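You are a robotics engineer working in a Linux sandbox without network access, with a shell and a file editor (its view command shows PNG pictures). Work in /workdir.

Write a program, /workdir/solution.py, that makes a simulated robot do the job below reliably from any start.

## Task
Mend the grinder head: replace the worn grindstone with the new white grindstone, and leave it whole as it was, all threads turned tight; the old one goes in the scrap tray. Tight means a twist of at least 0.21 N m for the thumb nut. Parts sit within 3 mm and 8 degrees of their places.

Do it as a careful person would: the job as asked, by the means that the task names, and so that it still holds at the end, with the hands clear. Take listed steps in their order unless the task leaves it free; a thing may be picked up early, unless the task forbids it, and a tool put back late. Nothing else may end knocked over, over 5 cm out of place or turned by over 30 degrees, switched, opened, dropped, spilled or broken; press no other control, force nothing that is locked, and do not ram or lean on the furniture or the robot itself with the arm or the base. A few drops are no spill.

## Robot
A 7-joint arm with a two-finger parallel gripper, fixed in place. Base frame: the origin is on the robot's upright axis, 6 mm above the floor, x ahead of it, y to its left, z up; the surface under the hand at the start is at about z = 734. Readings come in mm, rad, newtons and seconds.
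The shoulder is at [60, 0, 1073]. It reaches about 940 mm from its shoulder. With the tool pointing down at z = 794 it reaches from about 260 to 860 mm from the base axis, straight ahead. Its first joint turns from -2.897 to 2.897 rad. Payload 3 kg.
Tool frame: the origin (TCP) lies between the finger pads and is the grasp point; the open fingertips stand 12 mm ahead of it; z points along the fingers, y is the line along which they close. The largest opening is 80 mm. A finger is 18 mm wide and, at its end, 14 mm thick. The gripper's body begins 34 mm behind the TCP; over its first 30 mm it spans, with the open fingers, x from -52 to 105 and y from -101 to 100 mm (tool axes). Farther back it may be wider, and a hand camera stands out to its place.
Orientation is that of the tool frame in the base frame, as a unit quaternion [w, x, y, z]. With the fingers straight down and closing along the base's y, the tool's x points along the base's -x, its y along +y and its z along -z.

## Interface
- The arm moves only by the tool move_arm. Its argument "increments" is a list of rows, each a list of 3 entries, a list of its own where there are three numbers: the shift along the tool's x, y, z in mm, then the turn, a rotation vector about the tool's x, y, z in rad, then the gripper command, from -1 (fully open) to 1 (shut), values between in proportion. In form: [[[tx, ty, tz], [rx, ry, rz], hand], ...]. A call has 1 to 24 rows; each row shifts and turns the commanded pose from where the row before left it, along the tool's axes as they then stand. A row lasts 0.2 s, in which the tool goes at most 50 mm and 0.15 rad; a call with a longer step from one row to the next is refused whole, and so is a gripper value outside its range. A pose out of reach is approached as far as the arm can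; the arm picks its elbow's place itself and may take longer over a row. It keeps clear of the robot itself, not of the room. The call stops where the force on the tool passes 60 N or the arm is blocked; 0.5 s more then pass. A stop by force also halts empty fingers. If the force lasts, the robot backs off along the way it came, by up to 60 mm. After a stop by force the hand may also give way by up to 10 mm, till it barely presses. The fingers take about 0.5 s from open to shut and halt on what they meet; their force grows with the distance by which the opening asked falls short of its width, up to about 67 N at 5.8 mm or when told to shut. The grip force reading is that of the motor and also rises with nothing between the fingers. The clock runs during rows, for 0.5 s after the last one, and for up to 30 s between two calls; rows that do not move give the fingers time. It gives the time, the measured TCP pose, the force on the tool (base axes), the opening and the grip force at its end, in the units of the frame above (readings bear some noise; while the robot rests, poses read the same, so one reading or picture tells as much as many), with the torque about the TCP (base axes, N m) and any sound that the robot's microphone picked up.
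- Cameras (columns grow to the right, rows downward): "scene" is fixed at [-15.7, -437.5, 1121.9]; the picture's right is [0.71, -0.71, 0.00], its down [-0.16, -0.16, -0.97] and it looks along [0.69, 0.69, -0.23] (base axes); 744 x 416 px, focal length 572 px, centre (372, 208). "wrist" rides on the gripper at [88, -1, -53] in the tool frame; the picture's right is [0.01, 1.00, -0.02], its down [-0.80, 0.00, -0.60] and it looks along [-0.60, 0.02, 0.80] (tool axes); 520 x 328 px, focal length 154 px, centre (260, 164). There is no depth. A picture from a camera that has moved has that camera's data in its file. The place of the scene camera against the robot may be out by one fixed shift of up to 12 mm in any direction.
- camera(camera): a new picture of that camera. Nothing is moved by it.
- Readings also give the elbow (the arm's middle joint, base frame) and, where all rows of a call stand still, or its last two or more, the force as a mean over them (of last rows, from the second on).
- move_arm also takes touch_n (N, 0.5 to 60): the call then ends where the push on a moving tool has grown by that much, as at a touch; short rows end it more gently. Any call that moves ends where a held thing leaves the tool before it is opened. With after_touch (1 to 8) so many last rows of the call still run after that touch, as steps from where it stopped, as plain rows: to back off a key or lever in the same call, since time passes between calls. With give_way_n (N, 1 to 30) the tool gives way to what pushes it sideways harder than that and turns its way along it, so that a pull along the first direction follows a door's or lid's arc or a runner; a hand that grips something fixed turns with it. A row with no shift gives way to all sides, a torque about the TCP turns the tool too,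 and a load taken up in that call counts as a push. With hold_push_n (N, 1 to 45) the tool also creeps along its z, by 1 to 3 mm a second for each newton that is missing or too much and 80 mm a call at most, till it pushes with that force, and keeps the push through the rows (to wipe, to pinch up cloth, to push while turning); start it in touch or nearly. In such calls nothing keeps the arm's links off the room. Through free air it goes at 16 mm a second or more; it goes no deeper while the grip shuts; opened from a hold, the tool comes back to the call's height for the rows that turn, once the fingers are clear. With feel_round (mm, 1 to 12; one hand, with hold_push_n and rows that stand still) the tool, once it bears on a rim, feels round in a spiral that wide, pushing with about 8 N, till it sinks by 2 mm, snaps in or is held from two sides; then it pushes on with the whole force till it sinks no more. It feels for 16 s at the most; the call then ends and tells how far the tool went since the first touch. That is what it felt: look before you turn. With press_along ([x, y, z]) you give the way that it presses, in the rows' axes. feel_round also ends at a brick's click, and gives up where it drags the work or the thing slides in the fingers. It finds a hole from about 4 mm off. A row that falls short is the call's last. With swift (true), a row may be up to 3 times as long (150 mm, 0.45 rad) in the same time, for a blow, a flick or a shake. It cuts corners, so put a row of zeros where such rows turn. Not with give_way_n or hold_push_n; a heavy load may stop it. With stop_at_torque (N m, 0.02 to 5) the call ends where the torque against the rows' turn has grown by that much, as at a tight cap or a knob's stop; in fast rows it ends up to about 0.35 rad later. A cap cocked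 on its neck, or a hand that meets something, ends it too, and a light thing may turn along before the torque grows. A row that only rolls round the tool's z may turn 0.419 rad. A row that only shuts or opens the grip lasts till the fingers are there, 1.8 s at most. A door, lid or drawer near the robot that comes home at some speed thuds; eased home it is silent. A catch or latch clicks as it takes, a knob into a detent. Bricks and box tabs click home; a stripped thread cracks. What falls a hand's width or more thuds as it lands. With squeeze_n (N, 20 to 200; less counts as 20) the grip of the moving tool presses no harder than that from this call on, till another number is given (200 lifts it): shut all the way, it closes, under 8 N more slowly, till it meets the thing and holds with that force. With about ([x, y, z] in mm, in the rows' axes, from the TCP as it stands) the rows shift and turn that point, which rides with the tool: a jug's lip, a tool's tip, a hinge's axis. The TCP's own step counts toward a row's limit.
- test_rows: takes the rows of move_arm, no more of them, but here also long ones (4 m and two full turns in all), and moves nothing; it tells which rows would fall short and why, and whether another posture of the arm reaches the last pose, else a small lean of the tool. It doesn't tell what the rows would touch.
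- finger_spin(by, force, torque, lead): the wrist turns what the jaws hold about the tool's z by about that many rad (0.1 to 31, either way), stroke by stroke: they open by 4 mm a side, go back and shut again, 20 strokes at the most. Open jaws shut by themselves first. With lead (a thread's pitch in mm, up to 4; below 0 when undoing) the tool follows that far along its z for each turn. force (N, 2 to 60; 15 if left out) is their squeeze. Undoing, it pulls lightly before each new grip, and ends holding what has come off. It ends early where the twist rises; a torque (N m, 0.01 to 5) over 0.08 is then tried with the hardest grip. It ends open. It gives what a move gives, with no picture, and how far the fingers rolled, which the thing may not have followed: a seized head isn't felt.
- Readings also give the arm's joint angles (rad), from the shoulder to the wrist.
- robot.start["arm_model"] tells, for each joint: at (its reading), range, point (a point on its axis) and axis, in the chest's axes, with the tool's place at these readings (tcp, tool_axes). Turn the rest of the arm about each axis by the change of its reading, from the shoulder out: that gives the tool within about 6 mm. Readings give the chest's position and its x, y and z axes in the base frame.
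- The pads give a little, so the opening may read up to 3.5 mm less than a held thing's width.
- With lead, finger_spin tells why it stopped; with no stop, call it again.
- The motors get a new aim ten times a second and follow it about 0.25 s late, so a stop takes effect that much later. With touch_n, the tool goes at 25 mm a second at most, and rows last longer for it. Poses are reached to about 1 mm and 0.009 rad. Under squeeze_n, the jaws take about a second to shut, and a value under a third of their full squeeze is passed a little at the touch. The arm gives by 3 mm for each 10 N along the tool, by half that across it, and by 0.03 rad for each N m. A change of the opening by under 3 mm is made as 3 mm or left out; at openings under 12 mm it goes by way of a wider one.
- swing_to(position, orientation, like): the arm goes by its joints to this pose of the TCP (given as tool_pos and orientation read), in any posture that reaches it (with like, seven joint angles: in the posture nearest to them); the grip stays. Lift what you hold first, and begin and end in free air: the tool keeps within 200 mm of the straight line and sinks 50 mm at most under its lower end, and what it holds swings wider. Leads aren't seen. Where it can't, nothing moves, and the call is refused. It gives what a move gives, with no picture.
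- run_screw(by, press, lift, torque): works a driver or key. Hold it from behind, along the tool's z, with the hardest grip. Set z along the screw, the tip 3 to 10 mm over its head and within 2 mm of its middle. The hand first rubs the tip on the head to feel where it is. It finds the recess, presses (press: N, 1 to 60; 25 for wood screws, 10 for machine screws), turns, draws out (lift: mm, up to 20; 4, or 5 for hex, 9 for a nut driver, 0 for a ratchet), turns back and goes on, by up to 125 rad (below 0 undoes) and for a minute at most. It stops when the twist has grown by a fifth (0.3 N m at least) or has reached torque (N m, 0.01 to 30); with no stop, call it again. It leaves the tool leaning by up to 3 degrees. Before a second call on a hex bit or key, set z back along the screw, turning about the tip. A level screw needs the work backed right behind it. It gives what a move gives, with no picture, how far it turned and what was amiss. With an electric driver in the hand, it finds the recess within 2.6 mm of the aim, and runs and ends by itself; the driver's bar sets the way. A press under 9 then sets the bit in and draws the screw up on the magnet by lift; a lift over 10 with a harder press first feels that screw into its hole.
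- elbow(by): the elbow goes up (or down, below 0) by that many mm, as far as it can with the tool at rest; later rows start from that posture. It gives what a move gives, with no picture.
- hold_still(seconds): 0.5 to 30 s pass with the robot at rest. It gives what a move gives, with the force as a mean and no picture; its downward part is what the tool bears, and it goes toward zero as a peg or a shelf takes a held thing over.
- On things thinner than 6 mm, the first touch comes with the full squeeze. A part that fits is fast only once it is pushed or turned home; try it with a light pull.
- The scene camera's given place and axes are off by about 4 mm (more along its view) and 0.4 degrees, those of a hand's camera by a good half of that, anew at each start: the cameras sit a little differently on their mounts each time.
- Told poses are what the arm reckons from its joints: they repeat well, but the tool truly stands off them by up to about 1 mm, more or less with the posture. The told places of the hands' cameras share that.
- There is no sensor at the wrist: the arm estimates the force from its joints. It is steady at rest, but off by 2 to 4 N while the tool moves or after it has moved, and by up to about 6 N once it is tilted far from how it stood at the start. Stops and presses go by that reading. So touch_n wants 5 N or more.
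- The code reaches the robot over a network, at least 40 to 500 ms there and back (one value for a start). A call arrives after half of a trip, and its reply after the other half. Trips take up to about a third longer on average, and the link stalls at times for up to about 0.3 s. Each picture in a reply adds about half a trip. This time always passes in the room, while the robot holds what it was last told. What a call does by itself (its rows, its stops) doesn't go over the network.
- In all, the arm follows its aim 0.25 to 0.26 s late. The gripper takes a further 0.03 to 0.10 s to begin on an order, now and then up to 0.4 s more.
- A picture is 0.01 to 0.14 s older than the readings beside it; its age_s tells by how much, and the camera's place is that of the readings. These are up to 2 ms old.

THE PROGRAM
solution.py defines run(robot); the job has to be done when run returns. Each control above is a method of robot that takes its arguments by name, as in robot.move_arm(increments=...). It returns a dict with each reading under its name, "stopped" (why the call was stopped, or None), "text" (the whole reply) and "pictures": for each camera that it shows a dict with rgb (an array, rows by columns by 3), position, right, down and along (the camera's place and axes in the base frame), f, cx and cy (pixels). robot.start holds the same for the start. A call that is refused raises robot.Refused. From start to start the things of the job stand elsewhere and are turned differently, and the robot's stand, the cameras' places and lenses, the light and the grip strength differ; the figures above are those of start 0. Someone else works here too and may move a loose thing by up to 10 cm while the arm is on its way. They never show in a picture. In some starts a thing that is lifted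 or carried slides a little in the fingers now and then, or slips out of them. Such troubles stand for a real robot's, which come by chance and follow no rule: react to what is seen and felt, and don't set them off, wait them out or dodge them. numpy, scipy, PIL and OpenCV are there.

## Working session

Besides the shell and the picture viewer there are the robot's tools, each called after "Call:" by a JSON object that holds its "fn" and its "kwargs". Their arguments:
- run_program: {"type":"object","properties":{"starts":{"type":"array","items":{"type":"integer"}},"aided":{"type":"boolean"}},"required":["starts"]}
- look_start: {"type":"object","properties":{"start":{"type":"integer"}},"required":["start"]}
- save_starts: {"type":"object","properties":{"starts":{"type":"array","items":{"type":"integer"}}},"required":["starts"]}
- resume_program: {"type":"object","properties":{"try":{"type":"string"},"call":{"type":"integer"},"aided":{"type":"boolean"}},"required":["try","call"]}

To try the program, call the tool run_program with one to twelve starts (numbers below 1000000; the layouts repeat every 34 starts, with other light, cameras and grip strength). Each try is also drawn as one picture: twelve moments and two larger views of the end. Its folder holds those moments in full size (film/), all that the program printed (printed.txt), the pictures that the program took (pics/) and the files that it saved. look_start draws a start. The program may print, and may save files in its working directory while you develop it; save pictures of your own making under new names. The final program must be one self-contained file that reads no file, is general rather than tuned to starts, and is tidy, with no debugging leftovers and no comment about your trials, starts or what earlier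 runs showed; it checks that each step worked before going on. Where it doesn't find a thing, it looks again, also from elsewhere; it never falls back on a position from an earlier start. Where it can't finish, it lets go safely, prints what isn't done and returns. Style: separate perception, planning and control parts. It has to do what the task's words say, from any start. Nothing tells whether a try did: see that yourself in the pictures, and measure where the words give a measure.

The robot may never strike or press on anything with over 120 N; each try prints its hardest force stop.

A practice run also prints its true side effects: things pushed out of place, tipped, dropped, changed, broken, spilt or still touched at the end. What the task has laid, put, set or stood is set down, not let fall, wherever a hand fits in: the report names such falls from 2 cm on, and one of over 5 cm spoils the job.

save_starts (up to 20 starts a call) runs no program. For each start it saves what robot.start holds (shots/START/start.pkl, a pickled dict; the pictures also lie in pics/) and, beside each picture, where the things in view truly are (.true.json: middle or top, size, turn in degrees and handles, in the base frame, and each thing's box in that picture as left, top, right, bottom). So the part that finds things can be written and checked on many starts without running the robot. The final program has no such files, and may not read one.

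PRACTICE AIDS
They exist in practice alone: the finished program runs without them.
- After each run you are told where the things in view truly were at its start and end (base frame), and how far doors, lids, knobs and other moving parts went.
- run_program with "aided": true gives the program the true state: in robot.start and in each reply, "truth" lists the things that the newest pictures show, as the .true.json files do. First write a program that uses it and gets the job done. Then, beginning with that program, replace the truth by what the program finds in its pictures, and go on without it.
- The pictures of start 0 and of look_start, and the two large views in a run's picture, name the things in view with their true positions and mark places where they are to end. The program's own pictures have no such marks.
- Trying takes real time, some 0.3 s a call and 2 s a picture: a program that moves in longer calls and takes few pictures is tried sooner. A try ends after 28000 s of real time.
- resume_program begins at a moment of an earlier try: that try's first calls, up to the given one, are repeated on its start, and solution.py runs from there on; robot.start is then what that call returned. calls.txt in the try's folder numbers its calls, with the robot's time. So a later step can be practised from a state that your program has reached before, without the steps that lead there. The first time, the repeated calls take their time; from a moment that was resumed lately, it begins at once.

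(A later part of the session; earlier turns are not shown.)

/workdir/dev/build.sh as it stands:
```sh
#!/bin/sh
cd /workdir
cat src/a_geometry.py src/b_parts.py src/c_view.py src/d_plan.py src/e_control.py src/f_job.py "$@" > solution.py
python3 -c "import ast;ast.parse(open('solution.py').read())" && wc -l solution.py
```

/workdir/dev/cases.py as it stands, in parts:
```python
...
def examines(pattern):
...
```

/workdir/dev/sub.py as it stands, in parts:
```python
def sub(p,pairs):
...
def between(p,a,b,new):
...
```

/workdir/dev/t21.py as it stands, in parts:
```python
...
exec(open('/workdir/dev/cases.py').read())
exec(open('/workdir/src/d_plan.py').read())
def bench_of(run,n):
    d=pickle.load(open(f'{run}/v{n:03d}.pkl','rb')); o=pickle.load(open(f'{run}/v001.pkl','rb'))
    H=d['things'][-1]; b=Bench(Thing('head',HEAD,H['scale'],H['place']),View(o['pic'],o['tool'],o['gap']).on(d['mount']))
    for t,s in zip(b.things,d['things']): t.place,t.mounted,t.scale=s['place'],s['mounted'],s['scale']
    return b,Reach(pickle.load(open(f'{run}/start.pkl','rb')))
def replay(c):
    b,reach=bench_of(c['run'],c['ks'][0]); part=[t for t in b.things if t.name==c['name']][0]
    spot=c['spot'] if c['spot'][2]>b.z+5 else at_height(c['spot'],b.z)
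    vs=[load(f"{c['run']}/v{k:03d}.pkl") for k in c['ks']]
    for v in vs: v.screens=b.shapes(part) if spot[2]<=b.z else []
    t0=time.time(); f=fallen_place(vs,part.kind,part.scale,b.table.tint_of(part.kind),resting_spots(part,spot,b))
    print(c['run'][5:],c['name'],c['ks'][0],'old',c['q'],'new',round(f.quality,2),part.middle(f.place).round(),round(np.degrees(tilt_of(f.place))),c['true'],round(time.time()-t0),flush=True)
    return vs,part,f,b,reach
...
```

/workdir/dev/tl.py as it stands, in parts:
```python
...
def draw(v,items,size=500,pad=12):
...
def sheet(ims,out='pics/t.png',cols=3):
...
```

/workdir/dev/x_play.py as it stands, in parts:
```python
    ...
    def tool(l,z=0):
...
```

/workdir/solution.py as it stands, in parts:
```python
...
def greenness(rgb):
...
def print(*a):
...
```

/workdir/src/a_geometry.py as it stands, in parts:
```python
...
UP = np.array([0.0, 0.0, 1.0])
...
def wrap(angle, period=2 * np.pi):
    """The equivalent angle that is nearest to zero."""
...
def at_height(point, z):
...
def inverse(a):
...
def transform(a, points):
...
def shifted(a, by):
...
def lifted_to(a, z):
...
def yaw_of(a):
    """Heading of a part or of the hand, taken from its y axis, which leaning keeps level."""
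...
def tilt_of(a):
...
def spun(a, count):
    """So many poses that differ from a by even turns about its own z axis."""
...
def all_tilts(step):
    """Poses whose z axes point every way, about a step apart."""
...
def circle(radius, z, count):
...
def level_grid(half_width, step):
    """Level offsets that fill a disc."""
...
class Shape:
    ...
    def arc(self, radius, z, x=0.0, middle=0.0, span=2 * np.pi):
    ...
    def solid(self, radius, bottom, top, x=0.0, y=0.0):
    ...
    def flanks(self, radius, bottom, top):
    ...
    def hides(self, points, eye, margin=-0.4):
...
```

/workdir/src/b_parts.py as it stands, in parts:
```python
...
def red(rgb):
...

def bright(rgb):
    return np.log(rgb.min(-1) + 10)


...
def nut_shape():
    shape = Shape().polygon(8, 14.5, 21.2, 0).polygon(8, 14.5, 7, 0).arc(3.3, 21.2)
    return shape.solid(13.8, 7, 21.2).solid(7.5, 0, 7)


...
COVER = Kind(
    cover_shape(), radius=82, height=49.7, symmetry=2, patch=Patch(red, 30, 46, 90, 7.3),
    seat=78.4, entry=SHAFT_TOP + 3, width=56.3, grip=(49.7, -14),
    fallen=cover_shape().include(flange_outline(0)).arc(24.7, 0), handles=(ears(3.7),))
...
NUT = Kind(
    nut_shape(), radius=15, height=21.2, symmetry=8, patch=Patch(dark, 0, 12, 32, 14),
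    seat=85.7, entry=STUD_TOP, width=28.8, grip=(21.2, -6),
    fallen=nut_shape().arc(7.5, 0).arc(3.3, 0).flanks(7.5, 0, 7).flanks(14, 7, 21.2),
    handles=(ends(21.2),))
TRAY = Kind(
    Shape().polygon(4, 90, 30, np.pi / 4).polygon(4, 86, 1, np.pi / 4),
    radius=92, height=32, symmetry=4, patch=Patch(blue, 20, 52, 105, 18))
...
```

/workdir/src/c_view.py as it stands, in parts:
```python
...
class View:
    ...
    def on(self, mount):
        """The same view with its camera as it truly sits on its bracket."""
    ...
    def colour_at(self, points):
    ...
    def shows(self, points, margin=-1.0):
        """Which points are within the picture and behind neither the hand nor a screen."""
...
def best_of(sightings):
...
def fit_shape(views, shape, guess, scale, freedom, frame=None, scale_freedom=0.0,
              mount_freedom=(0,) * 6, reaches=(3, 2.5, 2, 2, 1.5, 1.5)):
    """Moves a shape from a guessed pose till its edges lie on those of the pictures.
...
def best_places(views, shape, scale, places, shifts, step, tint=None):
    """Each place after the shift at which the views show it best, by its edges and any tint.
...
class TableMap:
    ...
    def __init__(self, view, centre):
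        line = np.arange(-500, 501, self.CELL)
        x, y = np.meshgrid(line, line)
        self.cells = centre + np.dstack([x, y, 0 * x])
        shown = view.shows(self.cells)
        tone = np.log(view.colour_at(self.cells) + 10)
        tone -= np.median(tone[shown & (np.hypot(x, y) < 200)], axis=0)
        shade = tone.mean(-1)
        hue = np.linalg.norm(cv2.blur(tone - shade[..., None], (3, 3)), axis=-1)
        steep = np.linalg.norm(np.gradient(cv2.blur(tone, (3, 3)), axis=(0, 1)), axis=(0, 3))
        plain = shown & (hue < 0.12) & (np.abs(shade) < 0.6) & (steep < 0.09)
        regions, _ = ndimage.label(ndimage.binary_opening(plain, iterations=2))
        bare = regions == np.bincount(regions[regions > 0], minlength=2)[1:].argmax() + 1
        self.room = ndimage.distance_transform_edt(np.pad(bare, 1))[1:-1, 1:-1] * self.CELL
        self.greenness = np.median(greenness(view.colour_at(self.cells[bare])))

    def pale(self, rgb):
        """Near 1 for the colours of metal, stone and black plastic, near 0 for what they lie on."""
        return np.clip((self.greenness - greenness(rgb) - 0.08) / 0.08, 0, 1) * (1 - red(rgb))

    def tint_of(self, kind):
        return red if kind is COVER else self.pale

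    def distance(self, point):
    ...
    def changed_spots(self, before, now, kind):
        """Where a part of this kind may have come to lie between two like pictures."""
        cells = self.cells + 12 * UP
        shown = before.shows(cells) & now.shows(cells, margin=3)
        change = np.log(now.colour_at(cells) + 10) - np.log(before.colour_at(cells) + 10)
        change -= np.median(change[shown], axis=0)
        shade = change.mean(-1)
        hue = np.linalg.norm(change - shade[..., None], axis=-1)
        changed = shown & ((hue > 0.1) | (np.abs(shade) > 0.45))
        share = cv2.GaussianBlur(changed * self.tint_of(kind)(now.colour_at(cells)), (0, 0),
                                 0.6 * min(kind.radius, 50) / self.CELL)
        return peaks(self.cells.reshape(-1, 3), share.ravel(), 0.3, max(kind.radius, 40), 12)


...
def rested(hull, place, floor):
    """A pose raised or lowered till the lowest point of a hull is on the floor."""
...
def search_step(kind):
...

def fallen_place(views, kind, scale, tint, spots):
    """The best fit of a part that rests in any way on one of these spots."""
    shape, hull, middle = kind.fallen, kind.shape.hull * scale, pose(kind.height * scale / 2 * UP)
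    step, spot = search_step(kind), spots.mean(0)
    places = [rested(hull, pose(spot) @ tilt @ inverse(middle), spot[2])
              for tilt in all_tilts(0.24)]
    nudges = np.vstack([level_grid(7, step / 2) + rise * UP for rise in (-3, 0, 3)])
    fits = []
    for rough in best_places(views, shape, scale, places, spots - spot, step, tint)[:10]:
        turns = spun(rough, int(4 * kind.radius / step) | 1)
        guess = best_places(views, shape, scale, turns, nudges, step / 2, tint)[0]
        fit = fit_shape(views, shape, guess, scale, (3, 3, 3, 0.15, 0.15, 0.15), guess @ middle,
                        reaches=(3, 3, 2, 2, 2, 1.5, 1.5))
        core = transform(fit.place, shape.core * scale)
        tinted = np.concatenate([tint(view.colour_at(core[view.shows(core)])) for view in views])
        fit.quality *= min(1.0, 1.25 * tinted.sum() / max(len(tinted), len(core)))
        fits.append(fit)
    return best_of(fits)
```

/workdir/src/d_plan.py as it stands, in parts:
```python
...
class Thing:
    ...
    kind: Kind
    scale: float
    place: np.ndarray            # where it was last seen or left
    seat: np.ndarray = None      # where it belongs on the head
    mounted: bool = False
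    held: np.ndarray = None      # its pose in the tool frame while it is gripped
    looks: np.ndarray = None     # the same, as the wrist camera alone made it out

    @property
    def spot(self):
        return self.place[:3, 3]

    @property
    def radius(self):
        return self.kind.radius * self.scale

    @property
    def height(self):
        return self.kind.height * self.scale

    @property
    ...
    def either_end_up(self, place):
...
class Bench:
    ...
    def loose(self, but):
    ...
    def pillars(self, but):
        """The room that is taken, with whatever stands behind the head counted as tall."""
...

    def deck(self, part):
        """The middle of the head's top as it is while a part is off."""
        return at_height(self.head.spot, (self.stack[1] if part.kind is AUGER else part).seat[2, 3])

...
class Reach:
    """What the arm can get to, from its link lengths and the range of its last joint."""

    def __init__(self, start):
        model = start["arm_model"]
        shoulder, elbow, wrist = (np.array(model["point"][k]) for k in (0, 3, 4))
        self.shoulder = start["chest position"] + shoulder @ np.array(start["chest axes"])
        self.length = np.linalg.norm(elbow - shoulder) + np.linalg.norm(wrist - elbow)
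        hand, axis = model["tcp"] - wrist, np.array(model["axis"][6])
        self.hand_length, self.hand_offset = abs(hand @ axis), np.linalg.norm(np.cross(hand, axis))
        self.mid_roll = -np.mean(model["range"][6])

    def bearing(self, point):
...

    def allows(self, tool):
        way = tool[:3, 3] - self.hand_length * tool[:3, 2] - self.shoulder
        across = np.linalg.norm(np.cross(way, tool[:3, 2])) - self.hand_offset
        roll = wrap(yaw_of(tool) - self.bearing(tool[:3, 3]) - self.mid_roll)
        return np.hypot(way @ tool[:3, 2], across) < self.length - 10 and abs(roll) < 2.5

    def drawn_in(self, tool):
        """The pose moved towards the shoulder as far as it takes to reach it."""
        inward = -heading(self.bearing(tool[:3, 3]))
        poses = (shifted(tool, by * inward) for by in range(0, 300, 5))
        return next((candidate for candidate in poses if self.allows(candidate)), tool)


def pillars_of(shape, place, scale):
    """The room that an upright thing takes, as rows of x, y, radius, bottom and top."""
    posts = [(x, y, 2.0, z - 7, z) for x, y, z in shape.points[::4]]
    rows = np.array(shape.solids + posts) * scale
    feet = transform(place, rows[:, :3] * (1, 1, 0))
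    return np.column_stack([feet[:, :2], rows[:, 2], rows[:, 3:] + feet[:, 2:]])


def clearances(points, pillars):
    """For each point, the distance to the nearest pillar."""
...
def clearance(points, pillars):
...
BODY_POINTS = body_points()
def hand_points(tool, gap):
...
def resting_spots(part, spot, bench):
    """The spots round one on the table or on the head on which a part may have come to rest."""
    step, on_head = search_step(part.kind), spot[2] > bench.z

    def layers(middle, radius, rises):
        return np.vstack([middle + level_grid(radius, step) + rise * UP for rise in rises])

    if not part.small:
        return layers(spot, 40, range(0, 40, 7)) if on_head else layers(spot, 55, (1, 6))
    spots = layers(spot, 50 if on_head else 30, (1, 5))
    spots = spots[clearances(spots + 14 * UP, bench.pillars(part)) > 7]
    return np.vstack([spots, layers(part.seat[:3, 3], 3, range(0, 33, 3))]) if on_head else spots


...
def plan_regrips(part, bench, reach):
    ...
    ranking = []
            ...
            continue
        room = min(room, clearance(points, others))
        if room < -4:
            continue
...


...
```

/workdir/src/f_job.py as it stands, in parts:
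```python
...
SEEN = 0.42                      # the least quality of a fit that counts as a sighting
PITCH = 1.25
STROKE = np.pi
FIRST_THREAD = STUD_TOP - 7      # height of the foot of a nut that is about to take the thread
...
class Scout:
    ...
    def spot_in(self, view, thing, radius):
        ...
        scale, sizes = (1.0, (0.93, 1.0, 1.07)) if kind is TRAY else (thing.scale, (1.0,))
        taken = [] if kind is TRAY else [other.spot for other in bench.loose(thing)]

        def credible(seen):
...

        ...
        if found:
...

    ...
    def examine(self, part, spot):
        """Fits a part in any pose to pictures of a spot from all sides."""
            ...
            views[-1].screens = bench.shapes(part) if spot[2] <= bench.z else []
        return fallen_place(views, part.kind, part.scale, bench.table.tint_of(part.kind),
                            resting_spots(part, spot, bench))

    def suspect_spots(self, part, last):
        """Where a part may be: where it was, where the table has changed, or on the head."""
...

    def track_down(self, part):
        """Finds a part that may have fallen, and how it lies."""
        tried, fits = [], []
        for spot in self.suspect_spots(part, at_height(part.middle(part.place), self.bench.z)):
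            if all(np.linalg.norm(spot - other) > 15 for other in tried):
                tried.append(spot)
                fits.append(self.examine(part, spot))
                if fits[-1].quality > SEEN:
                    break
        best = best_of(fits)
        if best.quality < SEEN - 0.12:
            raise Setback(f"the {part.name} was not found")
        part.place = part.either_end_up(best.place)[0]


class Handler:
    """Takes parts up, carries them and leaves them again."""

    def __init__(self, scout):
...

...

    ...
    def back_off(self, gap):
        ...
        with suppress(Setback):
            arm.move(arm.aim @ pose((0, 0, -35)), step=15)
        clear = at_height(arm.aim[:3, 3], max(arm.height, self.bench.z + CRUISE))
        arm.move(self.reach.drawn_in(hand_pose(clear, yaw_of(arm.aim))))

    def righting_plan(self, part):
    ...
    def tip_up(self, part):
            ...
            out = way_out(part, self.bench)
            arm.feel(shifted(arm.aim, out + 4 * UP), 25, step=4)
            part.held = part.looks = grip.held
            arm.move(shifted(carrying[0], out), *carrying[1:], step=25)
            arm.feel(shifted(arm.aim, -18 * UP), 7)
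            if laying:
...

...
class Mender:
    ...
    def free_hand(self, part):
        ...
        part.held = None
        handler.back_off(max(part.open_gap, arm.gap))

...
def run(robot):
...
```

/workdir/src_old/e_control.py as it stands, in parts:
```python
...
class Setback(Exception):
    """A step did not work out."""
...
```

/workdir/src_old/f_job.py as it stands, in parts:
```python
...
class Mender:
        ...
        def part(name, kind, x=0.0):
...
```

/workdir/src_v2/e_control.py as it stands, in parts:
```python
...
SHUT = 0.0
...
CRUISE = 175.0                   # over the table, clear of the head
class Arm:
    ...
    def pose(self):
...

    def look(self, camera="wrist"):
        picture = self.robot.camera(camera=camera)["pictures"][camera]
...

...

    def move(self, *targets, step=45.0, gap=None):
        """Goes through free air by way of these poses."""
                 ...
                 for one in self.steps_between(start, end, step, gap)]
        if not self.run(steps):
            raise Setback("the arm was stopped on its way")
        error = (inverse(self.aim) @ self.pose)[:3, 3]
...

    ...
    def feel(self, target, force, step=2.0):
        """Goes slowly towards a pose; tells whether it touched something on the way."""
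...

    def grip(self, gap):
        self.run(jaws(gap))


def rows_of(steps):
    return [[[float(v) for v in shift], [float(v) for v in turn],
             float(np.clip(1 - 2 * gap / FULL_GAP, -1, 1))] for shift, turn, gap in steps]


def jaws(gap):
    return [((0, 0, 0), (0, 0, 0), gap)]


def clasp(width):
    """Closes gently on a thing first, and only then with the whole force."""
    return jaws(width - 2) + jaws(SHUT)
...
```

View /workdir/pics/t.png

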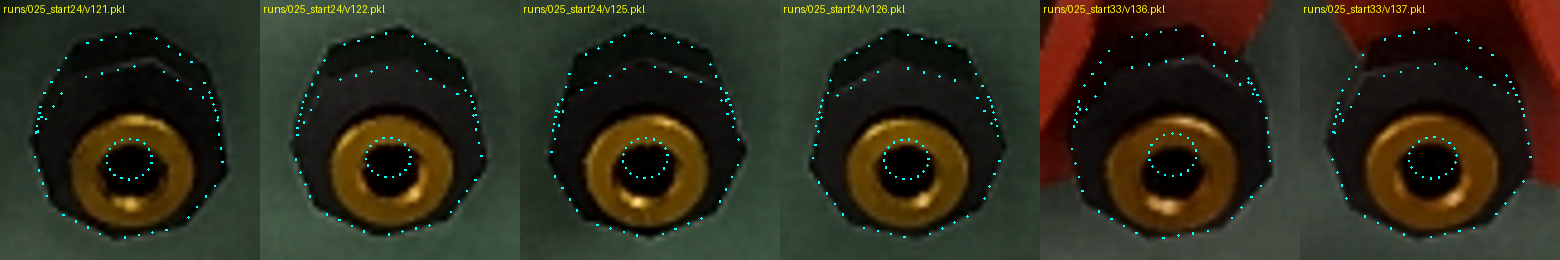

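```bash
cd /workdir && cp -r src src_v3 && cat > /tmp/e1.py <<'EOF'
exec(open('/workdir/dev/sub.py').read())
sub('src/b_parts.py',[
("""def bright(rgb):""","""def brass(rgb):
    return np.clip(((rgb[..., :2].min(-1) - rgb[..., 2]) / (rgb.sum(-1) + 30) - 0.1) / 0.1, 0, 1)


def bright(rgb):"""),
(".solid(13.8, 7, 21.2).solid(7.5, 0, 7)",".solid(13.8, 7, 21.2).solid(8.2, 0, 7)"),
("nut_shape().arc(7.5, 0).arc(3.3, 0).flanks(7.5, 0, 7)","nut_shape().arc(8.2, 0).arc(3.3, 0).flanks(8.2, 0, 7)"),
])
between('src/c_view.py','def fallen_place(',None,'''def turned_by_foot(views, place, scale):
    """A nut's pose, turned over if its brass foot is at the other end of its knob."""
    foot = np.vstack([circle(6, 0, 12), circle(8.2, 3, 12)])

    def merit(way):
        return sum(np.sum(brass(view.colour_at(transform(way, foot * scale))) - 0.3,
                          where=~NUT.shape.hides(foot, transform(inverse(way), view.eye) / scale))
                   for view in views)

    return max((place, place @ pose((0, 0, 28.2 * scale), (np.pi, 0, 0))), key=merit)


def fallen_fit(views, kind, scale, tint, guess):
    """A close fit of a part in any pose; its quality also counts whether it has the right tint."""
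    def fit(place):
        return fit_shape(views, kind.fallen, place, scale, (3, 3, 3, 0.15, 0.15, 0.15),
                         place @ pose(kind.height * scale / 2 * UP),
                         reaches=(3, 3, 2, 2, 2, 1.5, 1.5))

    seen = fit(guess)
    if kind is NUT:
        seen = fit(turned_by_foot(views, seen.place, scale))
    core = transform(seen.place, kind.fallen.core * scale)
    tinted = np.concatenate([tint(view.colour_at(core[view.shows(core)])) for view in views])
    seen.quality *= min(1.0, 1.25 * tinted.sum() / max(len(tinted), len(core)))
    return seen


def fallen_place(views, kind, scale, tint, spots):
    """The best fit of a part that rests in any way on one of these spots."""
    shape, hull, middle = kind.fallen, kind.shape.hull * scale, pose(kind.height * scale / 2 * UP)
    step, spot = search_step(kind), spots.mean(0)
    places = [rested(hull, pose(spot) @ tilt @ inverse(middle), spot[2])
              for tilt in all_tilts(0.24) if not kind.reversible or tilt_of(tilt) < 1.75]
    nudges = np.vstack([level_grid(7, step / 2) + rise * UP for rise in (-3, 0, 3)])
    fits = []
    for rough in best_places(views, shape, scale, places, spots - spot, step, tint)[:10]:
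        turns = spun(rough, int(4 * kind.radius / step) | 1)
        guess = best_places(views, shape, scale, turns, nudges, step / 2, tint)[0]
        fits.append(fallen_fit(views, kind, scale, tint, guess))
    return best_of(fits)


''')
sub('src/d_plan.py',[
("""        self.length = np.linalg.norm(elbow - shoulder) + np.linalg.norm(wrist - elbow)
""","""        self.upper_arm, self.forearm = np.linalg.norm([elbow - shoulder, wrist - elbow], axis=1)
        self.length = self.upper_arm + self.forearm
"""),
("from its link lengths and the range of its last joint","from its link lengths and the range of its wrist"),
("""    posts = [(x, y, 2.0, z - 7, z) for x, y, z in shape.points[::4]]
    rows = np.array(shape.solids + posts) * scale
""","""    edges = [(x, y, 2.0, z - 7, z) for x, y, z in shape.points[::4]]
    walls = [(x, y, 3.5, 0, z) for x, y, z in shape.points[::2]]
    rows = np.array(shape.solids + edges if shape.solids else walls) * scale
"""),
("""    spots = layers(spot, 50 if on_head else 30, (1, 5))
    spots = spots[clearances(spots + 14 * UP, bench.pillars(part)) > 7]
""","""    pillars, raised = bench.pillars(part), layers(spot, 30, (9, 13))
    spots = np.vstack([layers(spot, 50 if on_head else 30, (1, 5)),
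                       raised[clearances(raised, pillars) < 4]])
    spots = spots[clearances(spots + 14 * UP, pillars) > 7]
"""),
("""        room = min(room, clearance(points, others))
""","""        shut = hand_points(grip.tool, grip.width)[len(BODY_POINTS):]
        room = min(room, clearance(np.vstack([points, shut]), others))
"""),
])
between('src/d_plan.py','    def allows(self, tool):','    def drawn_in(','''    def allows(self, tool):
        axis = tool[:3, 2]
        way = tool[:3, 3] - self.hand_length * axis - self.shoulder
        side = np.cross(way, axis)
        across = np.copysign(np.linalg.norm(side), side @ np.cross(UP, way)) - self.hand_offset
        span = np.hypot(way @ axis, across)
        cosine = (self.forearm ** 2 + span ** 2 - self.upper_arm ** 2) / (2 * self.forearm * span)
        bend = np.arctan2(across, way @ axis) - np.arccos(np.clip(cosine, -1, 1))
        roll = wrap(yaw_of(tool) - self.bearing(tool[:3, 3]) - self.mid_roll)
        return span < self.length - 10 and bend > -0.24 and abs(roll) < 2.5

''')
sub('src/e_control.py',[
("""    def move(self, *targets, step=45.0, gap=None):""","""    def move(self, *targets, step=45.0, gap=None, **options):"""),
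("""        if not self.run(steps):
            raise Setback("the arm was""","""        if not self.run(steps, **options):
            raise Setback("the arm was"""),
("""    def grip(self, gap):
        self.run(jaws(gap))
""","""    def grip(self, gap):
        self.run(jaws(gap))

    def unwind(self):
        \"\"\"Lifts the hand high and swings the arm back into the posture in which it began.\"\"\"
        start = self.robot.start
        with suppress(Setback):
            self.move(lifted_to(self.aim, start["tool_pos"][2]))
        if self.height > self.table_z + CRUISE + 50:
            with suppress(self.robot.Refused):
                self.reading = self.robot.swing_to(
                    position=start["tool_pos"], orientation=start["orientation"],
                    like=start["joint angles"])
            self.aim = self.pose
"""),
("""    def look(self, camera="wrist"):""","""    @property
    def wrist_flipped(self):
        return abs(self.reading["joint angles"][4]) > 1.6

    def look(self, camera="wrist"):"""),
])
sub('src/f_job.py',[
("""        taken = [] if kind is TRAY else [other.spot for other in bench.loose(thing)]
""","""        taken = [other.spot for other in bench.loose(thing) if other.kind.radius == kind.radius]
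"""),
("""            arm.move(arm.aim @ pose((0, 0, -35)), step=15)
""","""            arm.move(arm.aim @ pose((0, 0, -35)), step=15)
        if arm.wrist_flipped:
            arm.unwind()
"""),
("""            arm.feel(shifted(arm.aim, out + 4 * UP), 25, step=4)
            part.held = part.looks = grip.held
            arm.move(shifted(carrying[0], out), *carrying[1:], step=25)
""","""            arm.move(shifted(arm.aim, out), shifted(carrying[0], out), step=8, touch_n=30)
            part.held = part.looks = grip.held
            arm.move(*carrying[1:], step=25, touch_n=25)
"""),
("""        handler.back_off(max(part.open_gap, arm.gap))""","""        handler.back_off(max(part.open_gap, arm.gap + 6 * (arm.opening == SHUT)))"""),
])
between('src/f_job.py','    def track_down(','\n\nclass Handler','''    def track_down(self, part):
        """Finds a part that may have fallen, and how it lies."""
        tried, fits = [], []
        for spot in self.suspect_spots(part, at_height(part.middle(part.place), self.bench.z)):
            while len(fits) < 16 and all(np.linalg.norm(spot - other) > 15 for other in tried):
                tried.append(spot)
                fits.append(self.examine(part, spot))
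                if GLIMPSED < fits[-1].quality < SEEN and spot[2] <= self.bench.z:
                    spot = at_height(part.middle(fits[-1].place), spot[2])
            if best_of(fits).quality > (LIKELY if part.small else SEEN):
                break
        best = best_of(fits)
        if best.quality < LIKELY:
            raise Setback(f"the {part.name} was not found")
        part.place = part.either_end_up(best.place)[0]
''')
sub('src/f_job.py',[
("""PITCH = 1.25
""","""LIKELY = 0.3                     # the same for a part that has fallen
GLIMPSED = 0.18                  # worth a second look
PITCH = 1.25
""")])
EOF
python3 /tmp/e1.py && dev/build.sh dev/debug.py && python3 dev/t21.py 'runs/025*' 'lambda c:"nut" in c["name"] and (c["d"]<40 or c["q"]>0.3)'; ls runs/023_start27
```

```text
2137 solution.py
025_start24 left thumb nut 50 old 0.44 new 0.46 [329. 547. 754.] 87 ([328.0, 547.0, 753.0], 90) 11
025_start24 left thumb nut 54 old 0.62 new 0.62 [170. 499. 749.] 2 ([169.0, 499.0, 749.0], 0) 10
025_start24 right thumb nut 73 old 0.5 new 0.49 [292. 607. 753.] 88 None 10
025_start24 right thumb nut 77 old 0.51 new 0.5 [115. 554. 753.] 88 ([115.0, 554.0, 753.0], 90) 11
025_start24 right thumb nut 81 old 0.65 new 0.65 [119. 564. 749.] 2 ([119.0, 564.0, 749.0], 0) 10
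025_start24 left thumb nut 121 old 0.58 new 0.62 [385. 499. 749.] 180 None 11
025_start24 left thumb nut 125 old 0.57 new 0.62 [171. 513. 749.] 180 None 10
025_start24 left thumb nut 129 old 0.54 new 0.6 [170. 513. 749.] 180 None 10
025_start24 left thumb nut 133 old 0.55 new 0.6 [170. 513. 749.] 179 None 10
025_start24 left thumb nut 137 old 0.53 new 0.6 [170. 513. 749.] 179 None 10
025_start24 left thumb nut 141 old 0.57 new 0.63 [171. 513. 749.] 179 None 10
025_start25 left thumb nut 70 old 0.2 new 0.1 [423. 497. 760.] 106 ([419.0, 485.0, 761.0], 90) 9
025_start25 left thumb nut 92 old 0.36 new 0.21 [418. 485. 762.] 89 ([419.0, 485.0, 761.0], 90) 9
025_start25 left thumb nut 103 old 0.52 new 0.11 [371. 338. 757.] 1 ([371.0, 338.0, 757.0], 0) 10
025_start25 left thumb nut 107 old 0.54 new 0.11 [370. 342. 757.] 0 ([371.0, 342.0, 757.0], 0) 10
025_start25 left thumb nut 111 old 0.52 new 0.12 [367. 343. 757.] 1 ([368.0, 343.0, 757.0], 0) 10
025_start25 left thumb nut 115 old 0.53 new 0.1 [368. 335. 757.] 1 ([368.0, 335.0, 757.0], 0) 10
025_start25 left thumb nut 119 old 0.54 new 0.09 [369. 337. 757.] 1 ([369.0, 337.0, 757.0], 0) 10
025_start25 right thumb nut 162 old 0.45 new 0.31 [502. 416. 757.] 89 ([503.0, 416.0, 757.0], 90) 10
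025_start25 right thumb nut 166 old 0.4 new 0.2 [443. 277. 757.] 89 ([444.0, 277.0, 757.0], 90) 11
025_start25 right thumb nut 193 old 0.21 new 0.12 [443. 277. 758.] 88 ([444.0, 277.0, 757.0], 90) 11
025_start25 right thumb nut 206 old 0.33 new 0.12 [443. 278. 758.] 89 ([444.0, 277.0, 757.0], 90) 10
025_start26 left thumb nut 47 old 0.63 new 0.63 [429. 508. 745.] 1 ([429.0, 508.0, 745.0], 0) 10
025_start26 right thumb nut 63 old 0.66 new 0.66 [316. 605. 745.] 1 ([316.0, 606.0, 745.0], 0) 11
025_start26 left thumb nut 112 old 0.44 new 0.44 [338. 543. 750.] 89 ([339.0, 543.0, 749.0], 90) 11
025_start26 left thumb nut 116 old 0.59 new 0.59 [387. 379. 745.] 1 ([387.0, 379.0, 745.0], 0) 10
025_start33 left thumb nut 54 old 0.38 new 0.38 [369. 515. 760.] 72 ([378.0, 482.0, 769.0], 90) 11
025_start33 left thumb nut 82 old 0.26 new 0.45 [378. 482. 770.] 90 ([378.0, 482.0, 769.0], 90) 10
025_start33 left thumb nut 87 old 0.32 new 0.33 [372. 509. 758.] 68 ([376.0, 469.0, 769.0], 90) 10
025_start33 left thumb nut 92 old 0.37 new 0.5 [376. 469. 769.] 88 ([376.0, 469.0, 769.0], 90) 10
025_start33 left thumb nut 114 old 0.4 new 0.44 [376. 469. 769.] 89 ([376.0, 469.0, 769.0], 90) 10
025_start33 left thumb nut 120 old 0.6 new 0.6 [ 62. 563. 757.] 42 ([62.0, 563.0, 756.0], 43) 10
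025_start33 left thumb nut 124 old 0.68 new 0.68 [ 56. 565. 753.] 2 ([56.0, 565.0, 753.0], 0) 10
025_start33 right thumb nut 136 old 0.51 new 0.5 [236. 514. 762.] 179 ([235.0, 514.0, 761.0], 180) 11
025_start33 left thumb nut 143 old 0.43 new 0.43 [430. 533. 758.] 90 ([430.0, 534.0, 757.0], 90) 10
025_start33 left thumb nut 147 old 0.49 new 0.39 [ 61. 552. 758.] 81 ([61.0, 553.0, 757.0], 90) 11
calls.txt
film
film.png
log.txt
pics
printed.txt
solution.py
start.pkl
v001.pkl
v002.pkl
v003.pkl
v004.pkl
v005.pkl
v006.pkl
v007.pkl
v008.pkl
v009.pkl
v010.pkl
v011.pkl
v012.pkl
v013.pkl
v014.pkl
v015.pkl
v016.pkl
v017.pkl
v018.pkl
v019.pkl
v020.pkl
v021.pkl
v022.pkl
v023.pkl
v024.pkl
v025.pkl
v026.pkl
v027.pkl
v028.pkl
v029.pkl
v030.pkl
v031.pkl
v032.pkl
v033.pkl
v034.pkl
v035.pkl
v036.pkl
v037.pkl
v038.pkl
v039.pkl
v040.pkl
```

```bash
cd /workdir && grep -n "turned_by_foot\|wrist_flipped\|GLIMPSED" src/*.py | head; cat > dev/t22.py <<'EOF'
import sys; sys.argv=['x']
__name__='x'
exec(open('/workdir/dev/t21.py').read())
ims=[]
for c in examines('runs/025_start25')+examines('runs/025_start33'):
    if (c['run'][-2:],c['ks'][0]) in [('25',103),('25',166),('33',54),('33',87)]:
        vs,part,f,b,_=replay(c)
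        for v in vs[:3]:
            core=transform(f.place,part.kind.fallen.core*part.scale); col=v.colour_at(core)
            print(b.table.greenness,greenness(col).round(2)[:10],col.mean(0),b.table.pale(col).mean(),v.shows(core).mean())
            ims.append(draw(v,[(part.kind.fallen,f.place,f.scale)],260,16))
sheet(ims,cols=6)
EOF
python3 dev/t22.py; diff <(sed -n '/def pale/,/def distance/p' runs/025_start25/solution.py) <(sed -n '/def pale/,/def distance/p' src/c_view.py); diff <(sed -n '/^def fallen_place/,/^# Planning/p' runs/025_start25/solution.py) <(sed -n '/^def fallen_place/,/^# Planning/p' src_v3/c_view.py)
```

```text
src/c_view.py:388:def turned_by_foot(views, place, scale):
src/c_view.py:409:        seen = fit(turned_by_foot(views, seen.place, scale))
src/e_control.py:44:    def wrist_flipped(self):
src/f_job.py:7:GLIMPSED = 0.18                  # worth a second look
src/f_job.py:167:                if GLIMPSED < fits[-1].quality < SEEN and spot[2] <= self.bench.z:
src/f_job.py:313:        if arm.wrist_flipped:
025_start25 left thumb nut 103 old 0.52 new 0.11 [371. 338. 757.] 1 ([371.0, 338.0, 757.0], 0) 10
0.110433675 [-0.03  0.01 -0.01 -0.01 -0.04 -0.    0.02  0.02  0.04  0.  ] [7.41 7.49 8.17] 0.38767397 1.0
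0.110433675 [0.   0.05 0.15 0.13 0.06 0.04 0.05 0.   0.04 0.03] [19.22 20.17 22.  ] 0.17127953 1.0
0.110433675 [0.06 0.01 0.04 0.04 0.11 0.07 0.04 0.06 0.05 0.02] [28.6  30.08 30.64] 0.038613982 1.0
025_start25 right thumb nut 166 old 0.4 new 0.2 [443. 277. 757.] 89 ([444.0, 277.0, 757.0], 90) 11
0.110433675 [-0.47  0.07  0.05  0.06 -0.4   0.03  0.12 -0.1   0.03 -0.02] [12.99 17.3  21.62] 0.4326977 1.0
0.110433675 [-0.28 -0.09  0.    0.02  0.08  0.04 -0.06 -0.03  0.03  0.15] [34.77 29.42 16.85] 0.60986984 1.0
0.110433675 [-0.01  0.05  0.04  0.01 -0.02  0.12  0.16  0.07  0.03  0.26] [20.14 20.3  20.57] 0.24465063 1.0
025_start33 left thumb nut 54 old 0.38 new 0.38 [369. 515. 760.] 72 ([378.0, 482.0, 769.0], 90) 11
0.11752402 [-0.15 -0.15 -0.15 -0.15 -0.14 -0.15 -0.18 -0.15 -0.14 -0.14] [135.34 115.36 113.08] 1.0 0.8
0.11752402 [-0.12 -0.12 -0.15 -0.12 -0.1  -0.15 -0.14 -0.13 -0.14 -0.12] [159.44 139.95 140.55] 1.0 0.8
0.11752402 [-0.12 -0.13 -0.15 -0.11 -0.11 -0.14 -0.15 -0.14 -0.13 -0.13] [154.53 135.45 135.6 ] 1.0 0.8
025_start33 left thumb nut 87 old 0.32 new 0.33 [372. 509. 758.] 68 ([376.0, 469.0, 769.0], 90) 10
0.11752402 [-0.17 -0.15 -0.12 -0.12 -0.12 -0.13 -0.12 -0.1  -0.11 -0.13] [147.81 128.71 127.89] 1.0 0.7
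0.11752402 [-0.13 -0.12 -0.15 -0.12 -0.12 -0.13 -0.11 -0.09 -0.1  -0.11] [159.36 139.91 140.15] 1.0 0.7
0.11752402 [-0.11 -0.11 -0.12 -0.11 -0.13 -0.12 -0.13 -0.15 -0.11 -0.11] [169.52 148.66 148.94] 1.0 0.7
21,22d20
< # ======================================================================================
< # Planning
```

View /workdir/pics/t.png

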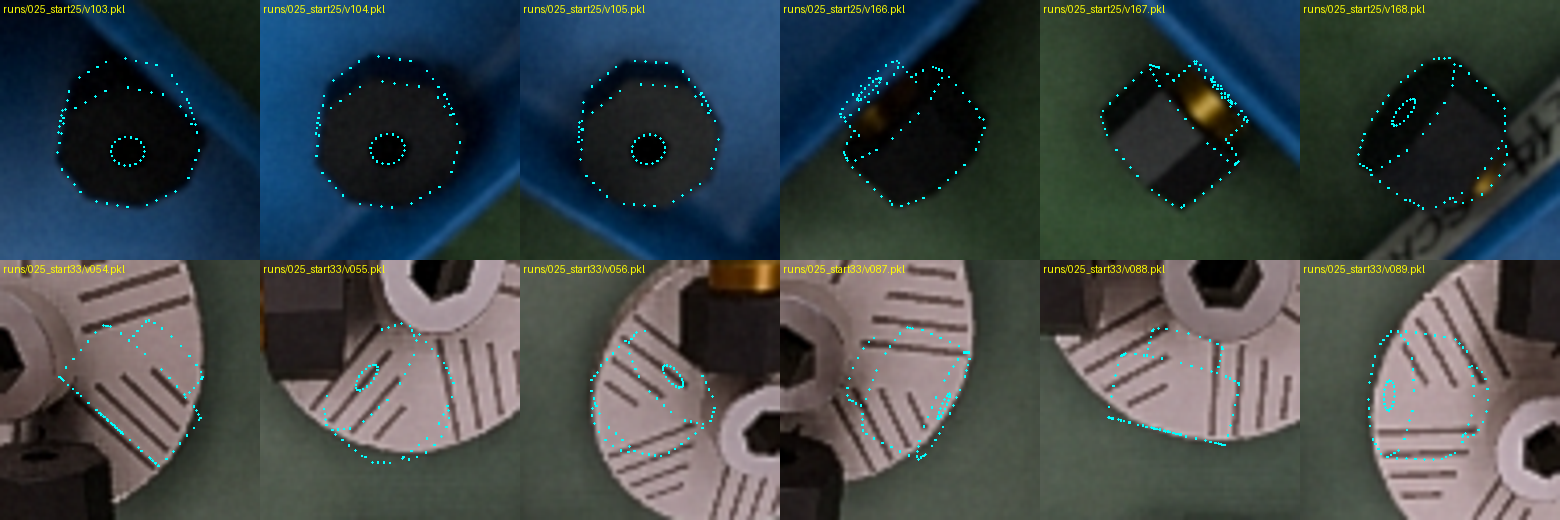

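```bash
cd /workdir && grep -n "picture" runs/025_start25/log.txt | head -4; cat > /tmp/e2.py <<'EOF'
exec(open('/workdir/dev/sub.py').read())
sub('src/c_view.py',[
("""        self.greenness = np.median(greenness(view.colour_at(self.cells[bare])))
""","""        self.colour = np.median(view.colour_at(self.cells[bare]), axis=0)
"""),
('''        """Near 1 for the colours of metal, stone and black plastic, near 0 for what they lie on."""
        return np.clip((self.greenness - greenness(rgb) - 0.08) / 0.08, 0, 1) * (1 - red(rgb))

    def tint_of(self, kind):
        return red if kind is COVER else self.pale
''','''        """Near 1 for the colours of metal, stone and plastic, near 0 for what they lie on."""
        return np.clip((greenness(self.colour) - greenness(rgb)) / 0.08 - 1, 0, 1) * (1 - red(rgb))

    def dusky(self, rgb):
        return self.pale(rgb) * (rgb.min(-1) < self.colour.max())

    def tint_of(self, kind):
        return {COVER: red, NUT: self.dusky}.get(kind, self.pale)
'''),
('''def fallen_place(views, kind, scale, tint, spots):
    """The best fit of a part that rests in any way on one of these spots."""''','''def fallen_places(views, kind, scale, tint, spots):
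    """The likeliest fits of a part that rests in any way on one of these spots."""'''),
("""    fits = []
    for rough in""","""    for rough in"""),
("""        fits.append(fallen_fit(views, kind, scale, tint, guess))
    return best_of(fits)
""","""        yield fallen_fit(views, kind, scale, tint, guess)
"""),
("now.shows(cells, margin=3)","now.shows(cells, margin=6)"),
])
sub('src/f_job.py',[
("""        return fallen_place(views, part.kind, part.scale, bench.table.tint_of(part.kind),
                            resting_spots(part, spot, bench))
""","""        fits = list(fallen_places(views, part.kind, part.scale, bench.table.tint_of(part.kind),
                                  resting_spots(part, spot, bench)))
        for fit in fits:
            fit.quality *= 1 if bench.has_room(part, fit.place) else 0.5
        return best_of(fits)
""")])
sub('src/d_plan.py',[
("""    def deck(self, part):""","""    def has_room(self, part, place):
        \"\"\"Whether a part could lie so without being sunk into the table or a loose thing.\"\"\"
        core = transform(place, part.kind.fallen.core * part.scale)
        others = np.vstack([pillars_of(thing.kind.shape, thing.place, thing.scale)
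                            for thing in self.loose(part)])
        return core[:, 2].min() > self.z - 2 and clearance(core, others) > -2.5

    def deck(self, part):""")])
sub('dev/t21.py',[("{run}/v001.pkl","{run}/v003.pkl"),
("f=fallen_place(vs,part.kind,part.scale,b.table.tint_of(part.kind),resting_spots(part,spot,b))",
 "f=best_of([replace(x,quality=x.quality*(1 if b.has_room(part,x.place) else .5)) for x in fallen_places(vs,part.kind,part.scale,b.table.tint_of(part.kind),resting_spots(part,spot,b))])")])
EOF
python3 /tmp/e2.py && dev/build.sh dev/debug.py && (python3 dev/t21.py 'runs/025_start25' 'lambda c:(c["d"]<45 or c["q"]>0.2)' > /tmp/a.txt 2>&1 & python3 dev/t21.py 'runs/025_start33' 'lambda c:(c["d"]<45 or c["q"]>0.2)' > /tmp/b.txt 2>&1; wait; cat /tmp/a.txt /tmp/b.txt | cut -c10-)
```

```text
3:  #1 picture v001 ['find_head']
4:  #2 picture v002 ['find_head']
6:  #4 picture v003 ['find_head']
8:  #6 picture v004 ['find_head']
2148 solution.py
25 auger 23 old 0.31 new 0.31 [367. 541. 761.] 93 ([367.0, 541.0, 761.0], 90) 12
25 auger 49 old 0.35 new 0.35 [367. 542. 761.] 92 ([367.0, 541.0, 761.0], 90) 11
25 auger 63 old 0.47 new 0.47 [431. 272. 760.] 0 ([432.0, 271.0, 760.0], 180) 12
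25 left thumb nut 70 old 0.2 new 0.21 [418. 480. 753.] 24 ([419.0, 485.0, 761.0], 90) 10
25 left thumb nut 87 old 0.22 new 0.24 [584. 501. 845.] 61 ([419.0, 485.0, 761.0], 90) 15
25 left thumb nut 92 old 0.36 new 0.38 [418. 485. 762.] 85 ([419.0, 485.0, 761.0], 90) 10
25 left thumb nut 103 old 0.52 new 0.52 [371. 338. 757.] 1 ([371.0, 338.0, 757.0], 0) 11
25 left thumb nut 107 old 0.54 new 0.55 [370. 342. 757.] 0 ([371.0, 342.0, 757.0], 0) 11
25 left thumb nut 111 old 0.52 new 0.52 [367. 343. 757.] 1 ([368.0, 343.0, 757.0], 0) 10
25 left thumb nut 115 old 0.53 new 0.53 [368. 335. 757.] 1 ([368.0, 335.0, 757.0], 0) 11
25 left thumb nut 119 old 0.54 new 0.54 [369. 337. 757.] 1 ([369.0, 337.0, 757.0], 0) 11
25 auger 133 old 0.51 new 0.51 [540. 271. 759.] 0 ([541.0, 271.0, 760.0], 180) 11
25 auger 138 old 0.52 new 0.52 [541. 271. 760.] 1 ([541.0, 271.0, 760.0], 180) 11
25 auger 143 old 0.55 new 0.54 [541. 271. 760.] 1 ([541.0, 271.0, 760.0], 180) 11
25 auger 148 old 0.51 new 0.51 [540. 271. 760.] 1 ([541.0, 271.0, 760.0], 180) 11
25 auger 153 old 0.52 new 0.52 [540. 271. 760.] 1 ([541.0, 271.0, 760.0], 180) 11
25 right thumb nut 162 old 0.45 new 0.45 [502. 416. 757.] 89 ([503.0, 416.0, 757.0], 90) 11
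25 right thumb nut 166 old 0.4 new 0.39 [443. 277. 757.] 89 ([444.0, 277.0, 757.0], 90) 11
25 right thumb nut 179 old 0.22 new 0.23 [583. 501. 846.] 61 ([444.0, 277.0, 757.0], 90) 15
25 right thumb nut 193 old 0.21 new 0.27 [446. 279. 762.] 85 ([444.0, 277.0, 757.0], 90) 11
25 right thumb nut 197 old 0.16 new 0.13 [439. 273. 761.] 21 ([444.0, 277.0, 757.0], 90) 11
25 right thumb nut 206 old 0.33 new 0.24 [445. 277. 758.] 76 ([444.0, 277.0, 757.0], 90) 11
33 auger 23 old 0.37 new 0.38 [322. 585. 758.] 96 ([320.0, 584.0, 756.0], 90) 10
33 left thumb nut 54 old 0.38 new 0.28 [375. 493. 763.] 70 ([378.0, 482.0, 769.0], 90) 12
33 left thumb nut 71 old 0.25 new 0.25 [363. 658. 851.] 52 ([378.0, 482.0, 769.0], 90) 14
33 left thumb nut 82 old 0.26 new 0.45 [378. 482. 770.] 90 ([378.0, 482.0, 769.0], 90) 11
33 left thumb nut 87 old 0.32 new 0.23 [370. 479. 762.] 56 ([376.0, 469.0, 769.0], 90) 11
33 left thumb nut 92 old 0.37 new 0.5 [376. 469. 769.] 88 ([376.0, 469.0, 769.0], 90) 11
33 left thumb nut 104 old 0.23 new 0.26 [363. 658. 851.] 52 ([376.0, 469.0, 769.0], 90) 16
33 left thumb nut 114 old 0.4 new 0.44 [376. 469. 769.] 89 ([376.0, 469.0, 769.0], 90) 11
33 left thumb nut 120 old 0.6 new 0.6 [ 62. 563. 757.] 42 ([62.0, 563.0, 756.0], 43) 11
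33 left thumb nut 124 old 0.68 new 0.68 [ 56. 565. 753.] 2 ([56.0, 565.0, 753.0], 0) 11
33 right thumb nut 136 old 0.51 new 0.5 [236. 514. 762.] 179 ([235.0, 514.0, 761.0], 180) 11
33 left thumb nut 143 old 0.43 new 0.43 [430. 533. 758.] 90 ([430.0, 534.0, 757.0], 90) 11
33 left thumb nut 147 old 0.49 new 0.5 [ 61. 553. 758.] 89 ([61.0, 553.0, 757.0], 90) 12
```

```bash
cd /workdir && dev/build.sh dev/debug.py && python3 -m pyflakes solution.py 2>/dev/null | head
```

```text
2148 solution.py
```

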